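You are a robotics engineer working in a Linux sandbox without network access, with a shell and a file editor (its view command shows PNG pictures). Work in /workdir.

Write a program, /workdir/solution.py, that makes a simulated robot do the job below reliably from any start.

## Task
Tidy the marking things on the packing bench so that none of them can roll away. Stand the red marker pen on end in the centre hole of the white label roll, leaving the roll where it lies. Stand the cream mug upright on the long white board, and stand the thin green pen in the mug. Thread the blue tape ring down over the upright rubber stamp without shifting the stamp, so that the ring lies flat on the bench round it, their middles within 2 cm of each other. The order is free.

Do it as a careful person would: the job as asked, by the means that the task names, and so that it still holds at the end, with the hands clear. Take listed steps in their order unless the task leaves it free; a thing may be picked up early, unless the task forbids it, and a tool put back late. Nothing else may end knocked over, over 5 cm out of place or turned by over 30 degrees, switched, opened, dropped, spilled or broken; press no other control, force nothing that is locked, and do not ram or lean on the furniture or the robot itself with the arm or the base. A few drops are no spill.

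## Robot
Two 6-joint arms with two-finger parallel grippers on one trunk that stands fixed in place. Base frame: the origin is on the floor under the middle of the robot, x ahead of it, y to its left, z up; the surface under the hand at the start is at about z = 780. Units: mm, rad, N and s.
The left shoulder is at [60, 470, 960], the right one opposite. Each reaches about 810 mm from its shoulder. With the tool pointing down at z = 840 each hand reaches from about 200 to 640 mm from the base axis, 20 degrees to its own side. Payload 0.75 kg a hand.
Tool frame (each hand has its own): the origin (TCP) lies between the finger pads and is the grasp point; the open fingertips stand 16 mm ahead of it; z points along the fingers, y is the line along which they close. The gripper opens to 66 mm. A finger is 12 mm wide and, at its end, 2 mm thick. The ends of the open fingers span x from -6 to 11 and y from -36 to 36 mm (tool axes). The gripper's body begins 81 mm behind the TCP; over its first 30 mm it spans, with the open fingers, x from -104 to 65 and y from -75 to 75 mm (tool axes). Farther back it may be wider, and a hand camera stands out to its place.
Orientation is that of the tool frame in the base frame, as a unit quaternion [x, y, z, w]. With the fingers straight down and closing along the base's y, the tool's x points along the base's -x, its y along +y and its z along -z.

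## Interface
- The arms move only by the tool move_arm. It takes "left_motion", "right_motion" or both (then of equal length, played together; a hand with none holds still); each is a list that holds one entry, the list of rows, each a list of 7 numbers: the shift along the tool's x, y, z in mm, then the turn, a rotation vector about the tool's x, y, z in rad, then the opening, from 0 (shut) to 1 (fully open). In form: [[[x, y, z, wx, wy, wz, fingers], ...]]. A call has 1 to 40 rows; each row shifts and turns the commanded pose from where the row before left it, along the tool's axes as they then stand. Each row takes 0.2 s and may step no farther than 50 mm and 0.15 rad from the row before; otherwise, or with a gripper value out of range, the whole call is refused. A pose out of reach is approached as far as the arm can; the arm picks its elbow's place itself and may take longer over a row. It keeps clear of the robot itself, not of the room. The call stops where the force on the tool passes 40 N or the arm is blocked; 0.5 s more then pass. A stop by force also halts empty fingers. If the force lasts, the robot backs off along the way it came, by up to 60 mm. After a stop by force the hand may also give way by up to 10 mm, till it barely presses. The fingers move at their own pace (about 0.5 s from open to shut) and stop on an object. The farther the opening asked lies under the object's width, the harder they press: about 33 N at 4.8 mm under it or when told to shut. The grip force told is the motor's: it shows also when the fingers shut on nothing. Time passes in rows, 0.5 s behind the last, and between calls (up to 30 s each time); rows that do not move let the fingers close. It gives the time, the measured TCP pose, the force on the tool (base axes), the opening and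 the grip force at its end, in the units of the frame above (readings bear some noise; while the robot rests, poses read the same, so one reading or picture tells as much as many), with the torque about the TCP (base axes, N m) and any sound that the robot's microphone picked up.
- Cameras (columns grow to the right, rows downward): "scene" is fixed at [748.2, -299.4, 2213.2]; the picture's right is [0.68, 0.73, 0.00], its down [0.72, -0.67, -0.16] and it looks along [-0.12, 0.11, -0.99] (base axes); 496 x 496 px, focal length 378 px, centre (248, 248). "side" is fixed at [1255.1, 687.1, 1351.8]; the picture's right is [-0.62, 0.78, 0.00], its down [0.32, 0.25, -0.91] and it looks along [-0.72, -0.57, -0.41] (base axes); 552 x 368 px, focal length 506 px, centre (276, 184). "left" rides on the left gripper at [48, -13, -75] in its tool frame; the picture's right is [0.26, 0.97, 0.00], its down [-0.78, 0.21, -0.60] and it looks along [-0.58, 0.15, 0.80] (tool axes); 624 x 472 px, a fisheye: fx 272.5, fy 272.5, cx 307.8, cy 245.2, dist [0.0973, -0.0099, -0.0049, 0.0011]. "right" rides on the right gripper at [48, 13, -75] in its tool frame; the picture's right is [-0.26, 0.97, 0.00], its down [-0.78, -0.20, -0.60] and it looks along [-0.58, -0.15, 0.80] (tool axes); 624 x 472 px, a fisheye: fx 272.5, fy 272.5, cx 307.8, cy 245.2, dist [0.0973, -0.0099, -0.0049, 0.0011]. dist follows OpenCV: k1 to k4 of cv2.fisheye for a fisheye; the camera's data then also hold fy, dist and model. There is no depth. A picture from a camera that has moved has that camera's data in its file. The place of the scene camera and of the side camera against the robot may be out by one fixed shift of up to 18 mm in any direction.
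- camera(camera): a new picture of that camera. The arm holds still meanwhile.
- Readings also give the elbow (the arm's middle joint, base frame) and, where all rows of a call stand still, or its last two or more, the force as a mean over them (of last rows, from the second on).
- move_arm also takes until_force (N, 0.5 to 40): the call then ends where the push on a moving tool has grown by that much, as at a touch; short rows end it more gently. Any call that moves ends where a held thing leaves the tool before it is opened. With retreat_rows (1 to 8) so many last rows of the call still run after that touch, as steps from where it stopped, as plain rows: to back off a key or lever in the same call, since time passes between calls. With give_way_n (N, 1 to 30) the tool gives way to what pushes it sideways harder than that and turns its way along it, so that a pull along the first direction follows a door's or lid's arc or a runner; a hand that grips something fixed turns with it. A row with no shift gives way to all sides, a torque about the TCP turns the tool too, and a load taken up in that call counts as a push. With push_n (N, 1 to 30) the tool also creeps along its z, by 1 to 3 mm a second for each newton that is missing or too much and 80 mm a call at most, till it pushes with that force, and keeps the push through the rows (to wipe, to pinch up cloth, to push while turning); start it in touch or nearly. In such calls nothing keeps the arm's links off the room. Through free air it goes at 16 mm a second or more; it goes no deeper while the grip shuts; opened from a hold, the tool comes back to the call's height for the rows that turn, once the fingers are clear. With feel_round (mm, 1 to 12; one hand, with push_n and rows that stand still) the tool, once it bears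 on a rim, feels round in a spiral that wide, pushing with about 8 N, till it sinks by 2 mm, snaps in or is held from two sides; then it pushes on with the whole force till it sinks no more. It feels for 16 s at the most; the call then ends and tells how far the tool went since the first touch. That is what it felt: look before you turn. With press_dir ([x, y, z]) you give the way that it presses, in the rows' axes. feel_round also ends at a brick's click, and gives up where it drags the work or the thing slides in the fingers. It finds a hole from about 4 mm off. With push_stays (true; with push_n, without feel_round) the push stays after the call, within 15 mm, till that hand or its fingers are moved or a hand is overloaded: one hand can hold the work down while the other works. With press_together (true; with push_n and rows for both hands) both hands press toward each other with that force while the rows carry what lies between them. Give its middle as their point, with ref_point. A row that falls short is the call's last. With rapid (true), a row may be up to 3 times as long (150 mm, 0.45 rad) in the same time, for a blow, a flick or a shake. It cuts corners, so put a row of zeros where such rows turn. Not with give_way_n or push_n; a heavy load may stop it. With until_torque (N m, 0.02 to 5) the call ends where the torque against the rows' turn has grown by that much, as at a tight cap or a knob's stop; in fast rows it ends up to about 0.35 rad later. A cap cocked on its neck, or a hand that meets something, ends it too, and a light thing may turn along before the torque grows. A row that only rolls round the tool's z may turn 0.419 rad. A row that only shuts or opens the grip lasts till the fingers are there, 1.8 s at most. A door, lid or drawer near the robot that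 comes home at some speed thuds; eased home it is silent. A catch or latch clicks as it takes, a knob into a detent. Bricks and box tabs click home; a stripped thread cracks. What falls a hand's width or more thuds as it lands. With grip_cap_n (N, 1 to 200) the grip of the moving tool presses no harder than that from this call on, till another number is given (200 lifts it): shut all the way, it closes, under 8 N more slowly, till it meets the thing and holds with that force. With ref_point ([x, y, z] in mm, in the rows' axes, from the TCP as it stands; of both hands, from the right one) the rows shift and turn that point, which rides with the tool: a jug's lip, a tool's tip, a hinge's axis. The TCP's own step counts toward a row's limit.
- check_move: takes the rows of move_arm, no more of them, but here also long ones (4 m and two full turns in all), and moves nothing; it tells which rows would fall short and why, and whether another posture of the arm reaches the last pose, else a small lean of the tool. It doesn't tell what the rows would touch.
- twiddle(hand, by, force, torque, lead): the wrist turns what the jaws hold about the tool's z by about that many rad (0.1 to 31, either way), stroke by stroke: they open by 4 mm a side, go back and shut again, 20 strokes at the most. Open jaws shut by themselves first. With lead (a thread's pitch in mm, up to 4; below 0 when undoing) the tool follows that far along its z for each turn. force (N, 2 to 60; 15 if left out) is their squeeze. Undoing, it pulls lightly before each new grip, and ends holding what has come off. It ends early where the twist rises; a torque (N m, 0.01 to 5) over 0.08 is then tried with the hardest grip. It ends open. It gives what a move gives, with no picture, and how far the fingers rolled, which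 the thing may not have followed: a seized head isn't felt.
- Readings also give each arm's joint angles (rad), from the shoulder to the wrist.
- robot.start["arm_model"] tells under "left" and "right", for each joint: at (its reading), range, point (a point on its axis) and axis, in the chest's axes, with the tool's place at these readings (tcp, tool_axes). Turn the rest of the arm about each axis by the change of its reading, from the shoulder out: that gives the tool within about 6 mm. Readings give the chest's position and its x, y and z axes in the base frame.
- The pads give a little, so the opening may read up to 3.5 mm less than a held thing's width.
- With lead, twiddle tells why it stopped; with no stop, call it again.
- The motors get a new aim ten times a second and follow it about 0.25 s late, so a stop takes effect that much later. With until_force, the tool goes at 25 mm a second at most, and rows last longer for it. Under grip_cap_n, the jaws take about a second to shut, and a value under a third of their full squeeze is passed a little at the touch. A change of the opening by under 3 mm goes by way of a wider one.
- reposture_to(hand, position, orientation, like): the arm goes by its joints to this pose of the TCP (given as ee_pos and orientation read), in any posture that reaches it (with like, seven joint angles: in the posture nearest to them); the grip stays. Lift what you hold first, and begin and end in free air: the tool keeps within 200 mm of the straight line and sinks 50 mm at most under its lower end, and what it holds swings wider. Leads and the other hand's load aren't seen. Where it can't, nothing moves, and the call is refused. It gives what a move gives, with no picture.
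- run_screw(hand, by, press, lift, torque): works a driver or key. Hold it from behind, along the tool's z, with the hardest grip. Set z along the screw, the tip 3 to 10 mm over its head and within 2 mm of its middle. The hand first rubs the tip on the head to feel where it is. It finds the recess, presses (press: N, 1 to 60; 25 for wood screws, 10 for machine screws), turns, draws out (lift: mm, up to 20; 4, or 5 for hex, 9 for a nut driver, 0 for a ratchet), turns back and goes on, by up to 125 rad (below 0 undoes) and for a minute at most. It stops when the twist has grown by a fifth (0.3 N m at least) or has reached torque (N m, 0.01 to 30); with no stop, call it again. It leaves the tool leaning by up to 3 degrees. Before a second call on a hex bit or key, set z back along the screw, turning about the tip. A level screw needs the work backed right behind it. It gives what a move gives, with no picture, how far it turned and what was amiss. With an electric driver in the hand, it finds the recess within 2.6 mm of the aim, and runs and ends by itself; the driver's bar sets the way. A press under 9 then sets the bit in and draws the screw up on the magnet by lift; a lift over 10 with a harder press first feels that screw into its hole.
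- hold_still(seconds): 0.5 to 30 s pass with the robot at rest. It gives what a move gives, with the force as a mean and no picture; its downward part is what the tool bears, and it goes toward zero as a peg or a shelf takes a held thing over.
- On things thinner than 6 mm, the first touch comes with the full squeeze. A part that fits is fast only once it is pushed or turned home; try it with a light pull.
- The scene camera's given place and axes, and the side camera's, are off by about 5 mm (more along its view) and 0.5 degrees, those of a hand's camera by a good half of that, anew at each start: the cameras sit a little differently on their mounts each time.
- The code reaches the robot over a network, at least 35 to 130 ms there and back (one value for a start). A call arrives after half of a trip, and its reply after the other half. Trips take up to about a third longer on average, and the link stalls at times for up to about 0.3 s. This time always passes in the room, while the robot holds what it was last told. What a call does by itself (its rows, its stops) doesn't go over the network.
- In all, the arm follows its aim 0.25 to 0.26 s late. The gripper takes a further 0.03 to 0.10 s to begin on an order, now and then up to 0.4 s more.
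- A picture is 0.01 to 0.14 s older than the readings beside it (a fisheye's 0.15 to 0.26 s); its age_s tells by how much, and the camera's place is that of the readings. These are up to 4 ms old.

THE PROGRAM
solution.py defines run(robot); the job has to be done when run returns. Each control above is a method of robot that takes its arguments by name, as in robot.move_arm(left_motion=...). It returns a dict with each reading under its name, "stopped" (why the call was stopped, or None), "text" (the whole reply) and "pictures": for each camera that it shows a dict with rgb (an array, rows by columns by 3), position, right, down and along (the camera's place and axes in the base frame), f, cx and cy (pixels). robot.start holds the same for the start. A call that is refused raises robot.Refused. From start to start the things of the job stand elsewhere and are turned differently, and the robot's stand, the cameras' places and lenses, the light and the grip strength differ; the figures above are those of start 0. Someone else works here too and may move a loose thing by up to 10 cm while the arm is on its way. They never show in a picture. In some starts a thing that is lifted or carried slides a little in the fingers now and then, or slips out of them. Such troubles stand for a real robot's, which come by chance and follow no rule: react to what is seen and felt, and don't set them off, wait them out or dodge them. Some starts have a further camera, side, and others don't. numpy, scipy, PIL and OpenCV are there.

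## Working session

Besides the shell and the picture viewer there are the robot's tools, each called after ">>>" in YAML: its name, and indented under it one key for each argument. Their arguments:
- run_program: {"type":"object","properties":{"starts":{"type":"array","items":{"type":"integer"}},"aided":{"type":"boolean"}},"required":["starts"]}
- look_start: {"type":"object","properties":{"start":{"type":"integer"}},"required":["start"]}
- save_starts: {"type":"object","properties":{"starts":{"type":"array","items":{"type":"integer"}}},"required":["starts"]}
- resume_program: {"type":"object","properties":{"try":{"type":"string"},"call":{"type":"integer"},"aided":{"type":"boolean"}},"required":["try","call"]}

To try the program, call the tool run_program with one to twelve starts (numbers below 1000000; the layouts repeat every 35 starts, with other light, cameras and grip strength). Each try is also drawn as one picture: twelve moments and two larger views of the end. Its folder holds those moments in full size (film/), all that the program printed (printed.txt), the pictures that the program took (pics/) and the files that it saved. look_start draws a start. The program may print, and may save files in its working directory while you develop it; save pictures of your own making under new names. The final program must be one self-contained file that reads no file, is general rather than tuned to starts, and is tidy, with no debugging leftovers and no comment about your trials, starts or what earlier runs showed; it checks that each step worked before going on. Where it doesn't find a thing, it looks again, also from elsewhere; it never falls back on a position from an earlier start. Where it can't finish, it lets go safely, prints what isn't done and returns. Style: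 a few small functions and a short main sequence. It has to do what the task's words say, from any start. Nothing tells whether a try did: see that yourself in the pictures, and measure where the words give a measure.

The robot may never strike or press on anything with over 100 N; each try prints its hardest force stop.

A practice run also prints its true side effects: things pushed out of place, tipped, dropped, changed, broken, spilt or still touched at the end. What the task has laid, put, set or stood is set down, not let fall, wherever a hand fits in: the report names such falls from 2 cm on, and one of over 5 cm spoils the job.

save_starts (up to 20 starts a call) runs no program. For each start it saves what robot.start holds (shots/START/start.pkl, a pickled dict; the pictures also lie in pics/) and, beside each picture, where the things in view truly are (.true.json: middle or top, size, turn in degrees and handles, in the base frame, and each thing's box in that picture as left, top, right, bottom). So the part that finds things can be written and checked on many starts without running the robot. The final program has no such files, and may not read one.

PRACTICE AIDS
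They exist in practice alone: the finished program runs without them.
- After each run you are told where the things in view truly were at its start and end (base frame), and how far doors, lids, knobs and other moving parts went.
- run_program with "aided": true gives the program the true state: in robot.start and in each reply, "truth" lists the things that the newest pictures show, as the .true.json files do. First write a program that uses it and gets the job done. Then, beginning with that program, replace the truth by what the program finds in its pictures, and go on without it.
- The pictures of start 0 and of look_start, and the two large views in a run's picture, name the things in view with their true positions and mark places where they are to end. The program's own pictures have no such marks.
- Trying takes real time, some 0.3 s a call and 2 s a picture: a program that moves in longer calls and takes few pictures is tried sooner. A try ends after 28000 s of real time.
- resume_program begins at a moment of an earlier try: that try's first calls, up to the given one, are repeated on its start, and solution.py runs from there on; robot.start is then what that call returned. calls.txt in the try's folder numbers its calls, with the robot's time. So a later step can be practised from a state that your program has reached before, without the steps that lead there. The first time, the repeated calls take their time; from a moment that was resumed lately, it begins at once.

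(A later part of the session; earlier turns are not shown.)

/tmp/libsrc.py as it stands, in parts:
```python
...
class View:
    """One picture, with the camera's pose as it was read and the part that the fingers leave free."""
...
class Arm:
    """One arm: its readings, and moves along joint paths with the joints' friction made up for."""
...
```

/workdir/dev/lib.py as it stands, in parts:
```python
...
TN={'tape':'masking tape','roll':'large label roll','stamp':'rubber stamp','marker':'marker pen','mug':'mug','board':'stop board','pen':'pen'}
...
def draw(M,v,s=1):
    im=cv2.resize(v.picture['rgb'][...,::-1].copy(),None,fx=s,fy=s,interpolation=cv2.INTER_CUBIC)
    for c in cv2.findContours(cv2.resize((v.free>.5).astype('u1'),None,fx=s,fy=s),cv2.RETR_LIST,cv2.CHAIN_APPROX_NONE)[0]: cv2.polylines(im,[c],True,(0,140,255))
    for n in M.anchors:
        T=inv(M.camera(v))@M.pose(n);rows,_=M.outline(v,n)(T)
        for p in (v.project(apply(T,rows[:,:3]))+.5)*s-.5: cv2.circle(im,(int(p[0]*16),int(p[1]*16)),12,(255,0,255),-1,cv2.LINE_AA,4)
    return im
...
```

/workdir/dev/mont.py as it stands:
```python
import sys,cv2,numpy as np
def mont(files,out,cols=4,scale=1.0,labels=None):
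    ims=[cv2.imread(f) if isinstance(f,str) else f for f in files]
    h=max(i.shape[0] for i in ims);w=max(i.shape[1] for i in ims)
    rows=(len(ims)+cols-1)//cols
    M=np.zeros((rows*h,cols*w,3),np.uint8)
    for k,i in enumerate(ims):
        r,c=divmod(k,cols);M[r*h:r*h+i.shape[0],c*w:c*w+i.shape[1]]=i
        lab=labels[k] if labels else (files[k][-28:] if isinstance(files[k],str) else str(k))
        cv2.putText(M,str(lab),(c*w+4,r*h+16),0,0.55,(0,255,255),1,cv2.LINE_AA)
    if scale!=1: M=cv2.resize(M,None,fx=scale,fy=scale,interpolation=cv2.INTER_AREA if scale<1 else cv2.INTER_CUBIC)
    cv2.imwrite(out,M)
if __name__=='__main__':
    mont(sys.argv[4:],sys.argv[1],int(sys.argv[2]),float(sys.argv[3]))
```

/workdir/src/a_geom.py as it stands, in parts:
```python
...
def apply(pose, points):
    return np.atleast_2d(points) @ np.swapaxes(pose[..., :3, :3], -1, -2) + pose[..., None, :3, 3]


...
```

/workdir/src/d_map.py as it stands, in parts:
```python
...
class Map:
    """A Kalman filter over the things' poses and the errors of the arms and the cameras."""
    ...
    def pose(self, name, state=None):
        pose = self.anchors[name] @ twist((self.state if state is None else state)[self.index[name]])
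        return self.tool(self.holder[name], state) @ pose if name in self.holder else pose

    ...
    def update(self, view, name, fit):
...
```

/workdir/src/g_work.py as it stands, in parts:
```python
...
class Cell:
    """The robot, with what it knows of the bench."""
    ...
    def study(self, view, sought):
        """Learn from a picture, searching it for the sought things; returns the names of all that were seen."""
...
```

```bash
cd /workdir && cut -c1-330 runs/004_start0/printed.txt | head -85
```

```text
#0 LOOK0 scene ['tape', 'roll', 'stamp', 'marker', 'mug', 'board', 'pen'] 1.0s fing=None | tape q1.0 [4.4 8.  0.5] tilt 0/0 | roll q0.98 [ 8.7  5.3 -0. ] tilt 0/0 | stamp q0.71 [5.6 6.8 0. ] tilt 0/0 | marker q0.95 [12.8  5.3 -0.2] tilt 90/0 | mug q0.95 [11.   1.4  0.5] tilt 0/0 | board q0.64 [-9.4 -4.  -0. ] tilt 0/0 | pen q0.7
#0 LOOK1 left ['tape', 'roll', 'stamp', 'marker', 'mug', 'board', 'pen'] 2.0s fing=1.0 | tape q0.94 [-0.2 -1.9  0.5] tilt 0/0 | roll q1.0 [ 1.6 -2.   0. ] tilt 0/0 | stamp q0.98 [ 0.9 -2.9  0. ] tilt 0/0 | marker q0.95 [ 3.6 -0.4 -0.3] tilt 90/0 | mug q0.76 [ 4.8 -1.3  0.6] tilt 0/0 | board q0.95 [17.3 -7.  -0. ] tilt 0/0 | pen 
#0 LOOK2 right ['tape', 'roll', 'stamp', 'marker', 'mug', 'board', 'pen'] 2.6s fing=0.98 | tape q0.98 [ 0.9 -3.5  0.5] tilt 0/0 | roll q1.0 [ 2.7 -2.6 -0. ] tilt 0/0 | stamp q1.0 [ 1.6 -3.6  0. ] tilt 0/0 | marker q0.81 [ 4.7 -0.9 -0.3] tilt 90/0 | mug q1.0 [ 5.6 -1.6  0.6] tilt 0/0 | pen q0.7 [ 2.7  0.3 -0. ] tilt 90/0 MISSED [
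#1 t=9.6 r park/travel n=16 p=[274.4, -553.1, 1041.9] F=[10.3, -3.3, 5.9] w=66.0 gf=0.1  
PLAN left mug 1.64 lean -40 [-0.45  0.35  1.94  0.8   1.1  -2.14] goal 940
#2 t=14.2 l pick/approach/travel n=14 p=[437.2, 383.0, 960.6] F=[7.4, -5.4, 1.4] w=44.0 gf=0.1  
#3 LOOK3 left ['mug'] 0.4s fing=0.92 |  MISSED ['mug']
#4 t=16.8 l approach/move n=6 p=[453.0, 422.5, 929.1] F=[1.9, -3.6, 6.9] w=44.0 gf=0.0  
     miss [-0.2 -0.4 -3.8] [1. 3. 2.] slack [ 4. 12. 11. 17. -1. -3.] q [-0.46  0.24  1.88  0.78  1.22 -2.02]
#5 LOOK4 left ['mug'] 0.4s fing=0.92 | mug q0.81 [ 20.2 -14.5   0.5] tilt 0/0 MISSED 
PLAN left mug 1.68 lean -40 [-0.45  0.2   2.18  0.82  1.06 -2.25] goal 483
#6 t=20.4 l pick/approach/travel n=6 p=[382.6, 417.4, 963.2] F=[12.6, -5.7, -3.6] w=44.0 gf=0.0  
#7 LOOK5 left ['mug'] 0.5s fing=1.0 | mug q0.78 [ 15.1 -14.8   0.5] tilt 0/0 MISSED 
#8 t=22.7 l approach/move n=5 p=[390.1, 452.9, 938.3] F=[1.7, -3.6, 6.7] w=44.0 gf=0.0  
     miss [-3.3  1.1  1.6] [ 3.  2. -3.] slack [ 1. 17.  5. 10. -3. -2.] q [-0.47  0.05  2.13  0.79  1.22 -2.12]
PLAN left mug 1.67 lean -40 [-0.45  0.19  2.2   0.78  1.1  -2.3 ] goal 936
#9 t=25.2 l pick/approach/travel n=5 p=[368.3, 417.2, 957.4] F=[0.2, 1.3, -9.6] w=44.0 gf=0.0  
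#10 LOOK6 left ['mug'] 0.5s fing=1.0 | mug q0.85 [ 14.8 -14.4   0.5] tilt 0/0 MISSED 
#11 t=27.8 l approach/move n=6 p=[380.6, 454.1, 914.5] F=[2.4, -2.6, 6.5] w=44.0 gf=0.1  
#12 t=29.2 l approach/move n=4 p=[378.7, 456.9, 912.0] F=[-1.9, -0.6, 3.7] w=44.0 gf=0.0  
     miss [-0.2  0.8  0.7] [ 1. -4.  4.] slack [ 6. 14.  3.  6.  7. -0.] q [-0.47  0.11  2.16  0.79  1.21 -2.25]
#13 LOOK7 left ['mug'] 0.5s fing=1.0 | mug q0.82 [ 14.7 -13.5   0.5] tilt 0/0 MISSED 
#14 t=31.7 l approach/move n=5 p=[380.2, 457.0, 877.3] F=[1.2, -3.3, 6.4] w=44.0 gf=0.0  
#15 t=33.1 l approach/move n=4 p=[379.9, 455.8, 874.5] F=[4.1, -1.8, 6.6] w=44.0 gf=0.0  
     miss [ 0.2 -0.7 -1. ] [ 3.  8. -2.] slack [-1.  9. 11. 14.  0. -6.] q [-0.46  0.19  2.2   0.82  1.1  -2.34]
#16 LOOK8 left ['mug'] 0.5s fing=0.92 | mug q0.78 [ 14.2 -12.7   0.5] tilt 0/0 MISSED 
#17 t=35.1 l pick/grip n=2 p=[379.7, 455.7, 874.3] F=[-1.3, 0.6, 6.7] w=7.0 gf=33.3  
#18 t=37.0 l pick/move n=6 p=[376.7, 457.1, 895.1] F=[-0.5, -0.1, -13.3] w=7.0 gf=32.8  
     miss [-3.   1.5 -4.2] [-17.  -1.  13.] slack [  6. -28. -10.   9.  10.  -4.] q [-0.46  0.14  2.18  0.79  1.16 -2.27]
#19 LOOK9 left [] 0.4s fing=None | mug* q0.82 [ 15.  -11.5   0.5] tilt 2/1 MISSED 
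#20 t=42.7 l place/travel n=22 p=[625.9, 98.2, 940.1] F=[12.8, -9.3, -1.7] w=7.0 gf=32.7  
#21 LOOK10 left ['board'] 0.6s fing=None |  MISSED ['board', 'mug']
#22 t=45.6 l place/move n=7 p=[640.3, 84.6, 900.2] F=[-31.3, 23.2, -4.6] w=7.0 gf=32.8  
#23 t=47.3 l place/move n=6 p=[641.2, 86.4, 896.5] F=[-3.1, 3.0, -2.5] w=7.0 gf=32.9 stopped in row 6 (left hand): the force on the tool passed its limit at 40 N (the readings are from after the stop); the commanded pose is now the measured one 
the left arm stopped: stopped in row 6 (left hand): the force on the tool passed its limit at 40 N (the readings are from after the stop); the commanded pose is now the measured one
#24 LOOK11 left [] 0.3s fing=None |  MISSED ['mug']
#25 LOOK12 scene [] 0.2s fing=None | tape q1.0 [-0.9 -3.8  0.5] tilt 0/0 | roll q1.0 [ 0.7 -3.1 -0.1] tilt 0/0 | stamp q0.71 [-0.4 -3.8  0. ] tilt 0/0 | marker q0.95 [ 2.8 -1.6 -0.3] tilt 90/0 | board q0.91 [ 2.7 -8.1  0. ] tilt 0/0 | pen q0.7 [ 0.8 -0.3 -0. ] tilt 90/0 MISSED ['mug']
#26 t=49.5 l <module>/grip n=2 p=[640.7, 86.0, 897.4] F=[-20.2, 16.2, -3.6] w=43.9 gf=0.1  
#27 t=51.8 l move n=8 p=[638.1, 90.0, 985.6] F=[-11.8, 7.9, -4.9] w=43.9 gf=0.0  
     miss [-2.7  2.6  8.1] [ 2. -6.  3.] slack [  2. -10.  15.   4. -10.  -6.] q [-0.65  0.98  0.38  0.26  1.17 -0.38]
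#28 LOOK13 left ['mug'] 0.8s fing=0.92 |  MISSED ['mug']
#29 LOOK14 scene ['mug'] 0.4s fing=None | tape q1.0 [-1.6 -3.4  0.5] tilt 0/0 | roll q1.0 [ 0.  -3.  -0.1] tilt 0/0 | stamp q0.71 [-1.1 -3.5  0. ] tilt 0/0 | marker q0.95 [ 2.  -1.6 -0.3] tilt 90/0 | board q0.98 [ 0.3 -7.5  0.1] tilt 0/0 | pen q0.73 [ 0.3 -0.1 -0. ] tilt 90/0 MISSED ['mug']
#30 t=56.9 l pick/locate/travel n=14 p=[312.2, 301.6, 1020.2] F=[12.7, -9.8, 2.0] w=43.9 gf=0.0  
#31 LOOK15 left ['mug'] 1.0s fing=1.0 | roll q1.0 [ 0.6 -3.3 -0.1] tilt 0/0 | stamp q1.0 at [ 440.3 -143.8  819.1] tilt 0 | marker q1.0 [ 2.6 -1.6 -0.3] tilt 90/0 | board q0.96 [ 0.8 -7.3  0.1] tilt 0/0 MISSED ['mug']
#32 LOOK16 scene ['mug'] 0.5s fing=None | tape q1.0 [-1.5 -3.2  0.5] tilt 0/0 | roll q1.0 [ 0.2 -3.2 -0.1] tilt 0/0 | stamp q0.73 at [ 439.9 -143.5  819.1] tilt 0 | marker q0.95 [ 2.2 -1.6 -0.3] tilt 90/0 | board q1.0 [-0.4 -7.   0.1] tilt 0/0 | pen q0.75 [ 0.5 -0.2 -0. ] tilt 90/0 MISSED ['mug']
#33 t=61.7 l pick/locate/travel n=11 p=[306.3, 22.0, 1024.3] F=[-9.2, 18.6, -10.5] w=43.9 gf=0.1  
#34 LOOK17 left ['mug'] 1.1s fing=1.0 | tape q0.99 [-0.7 -3.7  0.5] tilt 0/0 | roll q1.0 [ 0.5 -3.5 -0.2] tilt 0/0 | stamp q1.0 [-0.5 -3.7  0. ] tilt 0/0 | marker q0.88 [ 2.3 -2.3 -0.3] tilt 90/0 | board q0.85 [-0.  -6.2  0.1] tilt 0/0 | pen q0.63 [ 0.6 -0.7 -0. ] tilt 90/0 MISSED ['mug']
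#35 LOOK18 scene ['mug'] 0.4s fing=None | tape q1.0 [-0.9 -3.5  0.5] tilt 0/0 | roll q1.0 [ 0.3 -3.5 -0.2] tilt 0/0 | stamp q0.73 [-0.8 -3.6  0. ] tilt 0/0 | marker q0.67 [ 2.1 -2.3 -0.3] tilt 90/0 | board q1.0 [-0.6 -6.2  0.1] tilt 0/0 | pen q0.75 [ 0.4 -0.7 -0.1] tilt 90/0 MISSED ['mug']
#36 t=66.4 l pick/locate/travel n=10 p=[482.4, 219.5, 1008.5] F=[18.1, -14.0, 5.4] w=43.9 gf=0.0  
#37 LOOK19 left ['mug'] 0.5s fing=1.0 | board q0.93 [-0.7 -5.9  0.1] tilt 0/0 MISSED ['mug']
#38 LOOK20 scene ['mug'] 0.5s fing=None | tape q1.0 [-1.1 -3.3  0.5] tilt 0/0 | roll q0.99 [-0.  -3.5 -0.2] tilt 0/0 | stamp q0.73 [-1.  -3.5  0. ] tilt 0/0 | marker q0.95 [ 1.8 -2.4 -0.3] tilt 90/0 | board q1.0 [-1.1 -5.9  0.1] tilt 0/0 | pen q0.73 [ 0.2 -0.6 -0.1] tilt 90/0 MISSED ['mug']
the mug is nowhere to be seen
#39 LOOK21 left [] 0.2s fing=1.0 | board q0.93 [-1.  -5.9  0.1] tilt 0/0 MISSED 
#40 LOOK22 scene [] 0.2s fing=None | tape q1.0 [-1.2 -3.2  0.5] tilt 0/0 | roll q0.99 [-0.1 -3.4 -0.2] tilt 0/0 | stamp q0.71 [-1.1 -3.4  0. ] tilt 0/0 | marker q0.95 [ 1.7 -2.4 -0.3] tilt 90/0 | board q1.0 [-1.3 -5.9  0.1] tilt 0/0 | pen q0.73 [ 0.2 -0.6 -0.1] tilt 90/0 MISSED 
#41 t=69.7 l <module>/grip n=2 p=[482.1, 220.0, 1008.8] F=[16.4, -11.1, 3.0] w=43.9 gf=0.1  
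#42 t=71.8 l move n=7 p=[481.9, 221.3, 1089.4] F=[-20.3, 12.4, -12.7] w=43.9 gf=0.1  
     miss [-0.   1.3  0.6] [ 2. -1. -6.] slack [ -1.  26. -15.   4.   6.   1.] q [-0.6   0.35  1.01  0.17  1.59 -0.6 ]
#43 t=75.4 l park/travel n=14 p=[271.4, 566.7, 1043.6] F=[12.0, 4.7, 7.4] w=43.9 gf=0.0  
the right arm has no way to move the tape
#44 LOOK23 right [] 0.3s fing=1.0 | tape q0.98 [-2.1 -3.5  0.5] tilt 0/0 | stamp q0.71 at [ 439.1 -143.5  819.1] tilt 0 MISSED 
#45 LOOK24 scene [] 0.1s fing=None | tape q1.0 [-2.2 -3.4  0.5] tilt 0/0 | roll q1.0 [-0.7 -3.6 -0.2] tilt 0/0 | stamp q0.71 at [ 439.  -143.5  819.1] tilt 0 | marker q0.95 [ 1.2 -2.3 -0.3] tilt 90/0 | board q0.99 [-2.  -6.4  0.1] tilt 0/0 MISSED 
#46 t=80.2 r <module>/grip n=2 p=[272.8, -552.9, 1042.1] F=[-0.6, 1.3, -1.0] w=44.0 gf=0.1  
#47 t=82.1 r move n=6 p=[273.5, -553.8, 1116.2] F=[-8.4, 1.7, -9.1] w=44.0 gf=0.1  
     miss [ 1.3 -0.9 -6. ] [-5. 13.  3.] slack [ 24.   1. -21. -17.  10.  13.] q [-0.44 -0.4   1.79  0.08  1.77 -0.38]
#48 t=83.8 r park/travel n=5 p=[275.6, -554.4, 1046.5] F=[10.9, -5.0, 6.0] w=44.0 gf=0.0  
PLAN left marker 2.19 lean 10 [-1.14  0.46  1.88  0.13  0.94  0.59] goal 47
#49 t=88.8 l pick/approach/travel n=17 p=[232.9, 132.4, 901.8] F=[1.5, -1.7, 0.4] w=43.9 gf=0.0  
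#50 LOOK25 left ['marker'] 0.6s fing=0.75 | marker q0.87 [ 2.2 -2.  -0.4] tilt 90/0 | board q0.82 [-0.8 -6.7  0.2] tilt 0/0 MISSED 
#51 t=91.7 l approach/move n=7 p=[236.7, 134.6, 827.6] F=[0.9, -4.3, 6.0] w=43.9 gf=0.1  
#52 t=93.2 l approach/move n=4 p=[236.9, 138.9, 826.9] F=[4.9, -14.9, -6.2] w=43.9 gf=0.2  
     miss [-0.4 -0.4 -3.7] [3. 5. 3.] slack [  6. -17.  10. -22.  -1.  14.] q [-1.16  0.4   1.86  0.17  1.03  0.59]
#53 LOOK26 left ['marker'] 0.5s fing=0.87 | marker q0.91 [ 2.7 -2.5 -0.4] tilt 90/0 MISSED 
#54 t=95.5 l approach/move n=5 p=[238.8, 139.1, 798.1] F=[1.0, -4.5, 6.0] w=43.9 gf=0.1  
#55 t=97.0 l approach/move n=4 p=[236.7, 139.6, 796.7] F=[-5.7, 14.3, 3.4] w=43.9 gf=0.0  
#56 t=98.5 l approach/move n=4 p=[239.5, 139.1, 796.5] F=[-4.1, 8.3, 4.4] w=43.9 gf=0.0  
     miss [ 0.8 -0.2  0.4] [-3.  1.  4.] slack [  4.  26. -11. -20.   1.  14.] q [-1.15  0.46  1.88  0.18  0.94  0.58]
#57 LOOK27 left ['marker'] 0.4s fing=0.6 | marker q0.91 [ 2.7 -2.5 -0.4] tilt 90/0 MISSED 
#58 t=100.9 l pick/grip n=2 p=[239.8, 138.7, 795.8] F=[-4.4, 6.5, 5.2] w=15.5 gf=32.9  
#59 t=102.8 l pick/move n=6 p=[238.8, 140.3, 817.1] F=[-1.0, 1.7, -10.4] w=15.5 gf=33.4  
     miss [-1.1  1.7 -3.9] [10. 10.  1.] slack [  3. -16.  -9. -21.   7.  11.] q [-1.15  0.42  1.87  0.17  1.01  0.59]
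#60 LOOK28 left [] 0.3s fing=0.6 | marker* q0.98 [ 2.2 -1.4  0.1] tilt 89/3 MISSED 
#61 t=108.8 l place/travel n=24 p=[372.3, 67.4, 922.1] F=[-5.2, 3.6, 5.1] w=15.5 gf=32.8  
#62 LOOK29 left ['roll'] 0.4s fing=0.62 | stamp q0.97 [-1.2 -4.1 -0. ] tilt 0/0 | marker* q0.9 [ 1.5 -0.9 -2.5] tilt 3/90 MISSED ['roll']
#63 t=111.3 l place/move n=6 p=[358.9, 48.5, 910.7] F=[17.5, -9.4, -8.7] w=15.5 gf=33.2  
#64 t=113.0 l place/move n=5 p=[357.2, 47.4, 913.3] F=[-15.3, 10.3, 3.4] w=15.5 gf=32.9  
```

View /workdir/runs/004_start0/film.png

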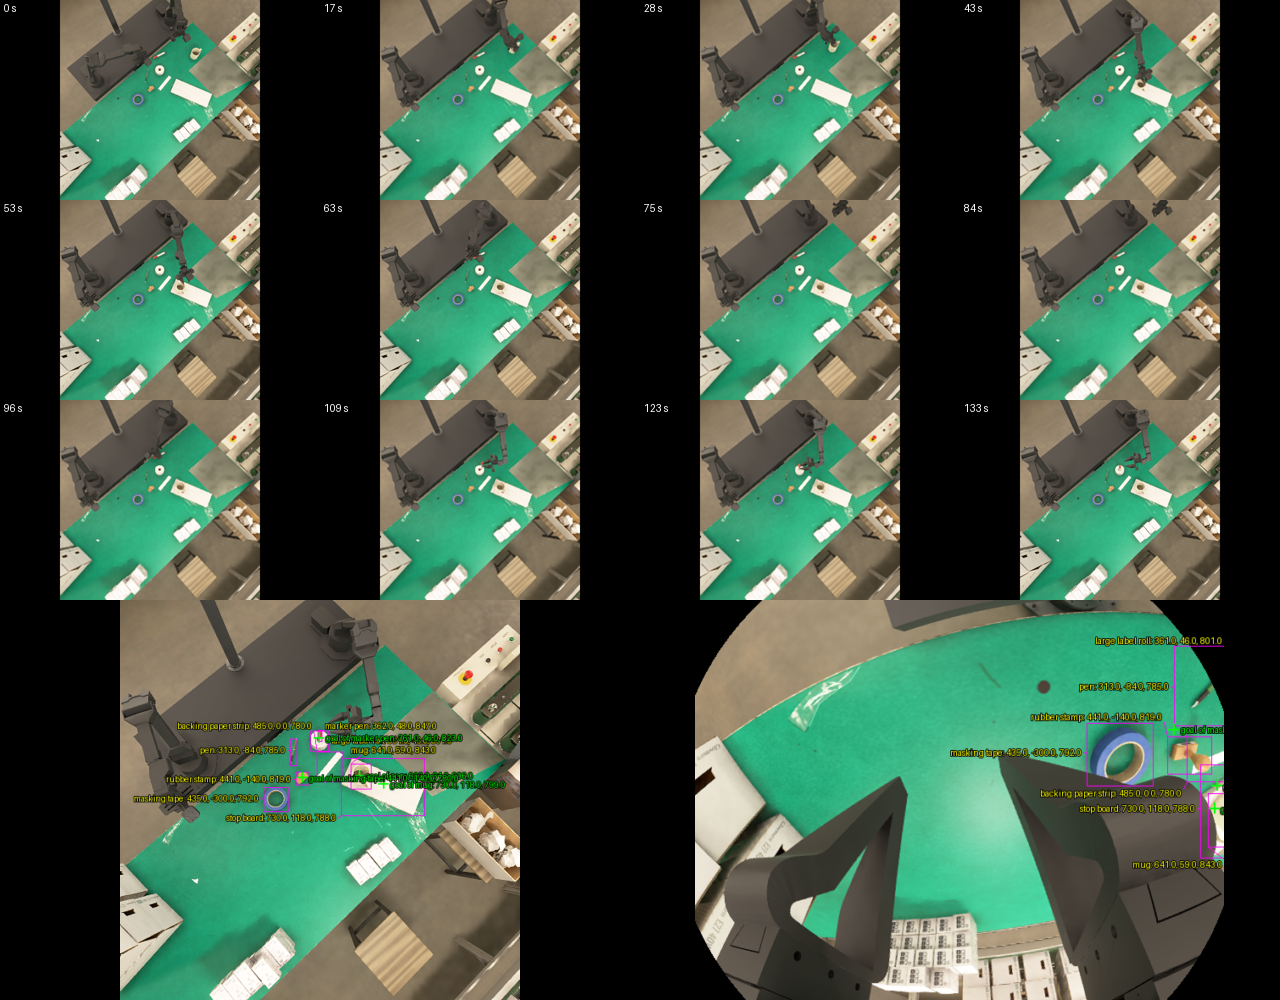

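```bash
cd /workdir/dev && cat > rl.py <<'EOF'
"""rl.py RUN i j k ... : replay looks offline and draw them"""
from lib import *
def load(run):
    return pickle.load(open(glob.glob(f'/workdir/runs/{run}')[0]+'/looks.pkl','rb'))
def cell_of(s):
    s=copy.deepcopy(s);c=Cell.__new__(Cell);c.arms={}
    for h,d in s['arms'].items():
        a=Arm.__new__(Arm);vars(a).update(d);c.arms[h]=a
    c.map=Map(c.arms);vars(c.map).update(s['map'])
    return c,View(s['camera'],s['picture'])
def terr(M,n,truth):
    P=M.pose(n);t=[t for t in truth or [] if t['name']==TN[n]]
    c=apply(P,{'mug':[18.5,0,47.5],'tape':[0,0,12.5],'roll':[0,0,21],'stamp':[0,0,39],'board':[0,0,8]}.get(n,[0,0,0]))[0]
    return np.round(c-t[0]['centre'],1) if t else None
if __name__=='__main__':
    ims=[];labs=[]
    for a in sys.argv[1:]:
        if '_' in a: L=load(a);continue
        s=L[int(a)];c,v=cell_of(s);seen=c.study(v,s['sought'])
        print(a,s['call'],s['camera'],s['sought'],'was',s['seen'],'now',{n:terr(c.map,n,s['truth']) for n in seen})
        ims.append(draw(c.map,v));labs.append(f"{a} {' '.join(seen)}")
    mont(ims,'/workdir/view/a.png',min(3,len(ims)),1 if len(ims)>2 else 1.5,labs)
EOF
timeout 200 python3 rl.py 004_start0 3 4 5 7 8 9 10 13 19 | cut -c1-250; grep -n -B3 -A1 "stopped in" ../runs/004_start10/printed.txt | cut -c1-250
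```

```text
3 3 left ['mug'] was set() now {}
4 5 left ['mug'] was {'mug'} now {'mug': array([ 20.2, -14.5,   0.5])}
5 7 left ['mug'] was {'mug'} now {'mug': array([ 15.1, -14.8,   0.5])}
7 13 left ['mug'] was {'mug'} now {'mug': array([ 14.7, -13.5,   0.5])}
8 16 left ['mug'] was {'mug'} now {'mug': array([ 14.2, -12.7,   0.5])}
9 19 left [] was {'mug'} now {'mug': array([ 15. , -11.5,   0.5])}
10 21 left ['board'] was set() now {}
13 28 left ['mug'] was set() now {}
19 37 left ['mug'] was {'board'} now {'board': array([-0.7, -5.9,  0.1])}
76-#54 LOOK23 left ['pen'] 0.6s fing=1.0 | tape q1.0 [ 1.6 -2.   0.4] tilt 0/0 | stamp q0.93 [ 1.6 -1.4 -0.1] tilt 0/0 | pen q0.76 [ 0.7  1.9 -0. ] tilt 90/0 MISSED 
77-#55 t=91.6 l approach/move n=5 p=[261.1, 67.1, 799.5] F=[2.8, -5.3, 14.8] w=43.7 gf=0.0  
78-#56 t=93.1 l approach/move n=4 p=[260.7, 66.7, 799.6] F=[-6.6, 21.9, 18.7] w=42.9 gf=0.2  
79:#57 t=94.6 l approach/move n=4 p=[261.0, 66.9, 799.8] F=[-1.1, 5.3, 0.2] w=43.7 gf=0.1 stopped in row 4 (left hand): the force on the tool passed its limit at 40 N (the readings are from after the stop); the commanded pose is now the measured one 
80:the left arm stopped: stopped in row 4 (left hand): the force on the tool passed its limit at 40 N (the readings are from after the stop); the commanded pose is now the measured one
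81-#58 LOOK24 left [] 0.6s fing=1.0 | tape q0.97 [ 1.5 -2.   0.4] tilt 0/0 | stamp q0.83 [ 1.5 -1.3 -0. ] tilt 0/0 | pen q0.77 [ 0.7  1.6 -0.1] tilt 90/0 MISSED 
```

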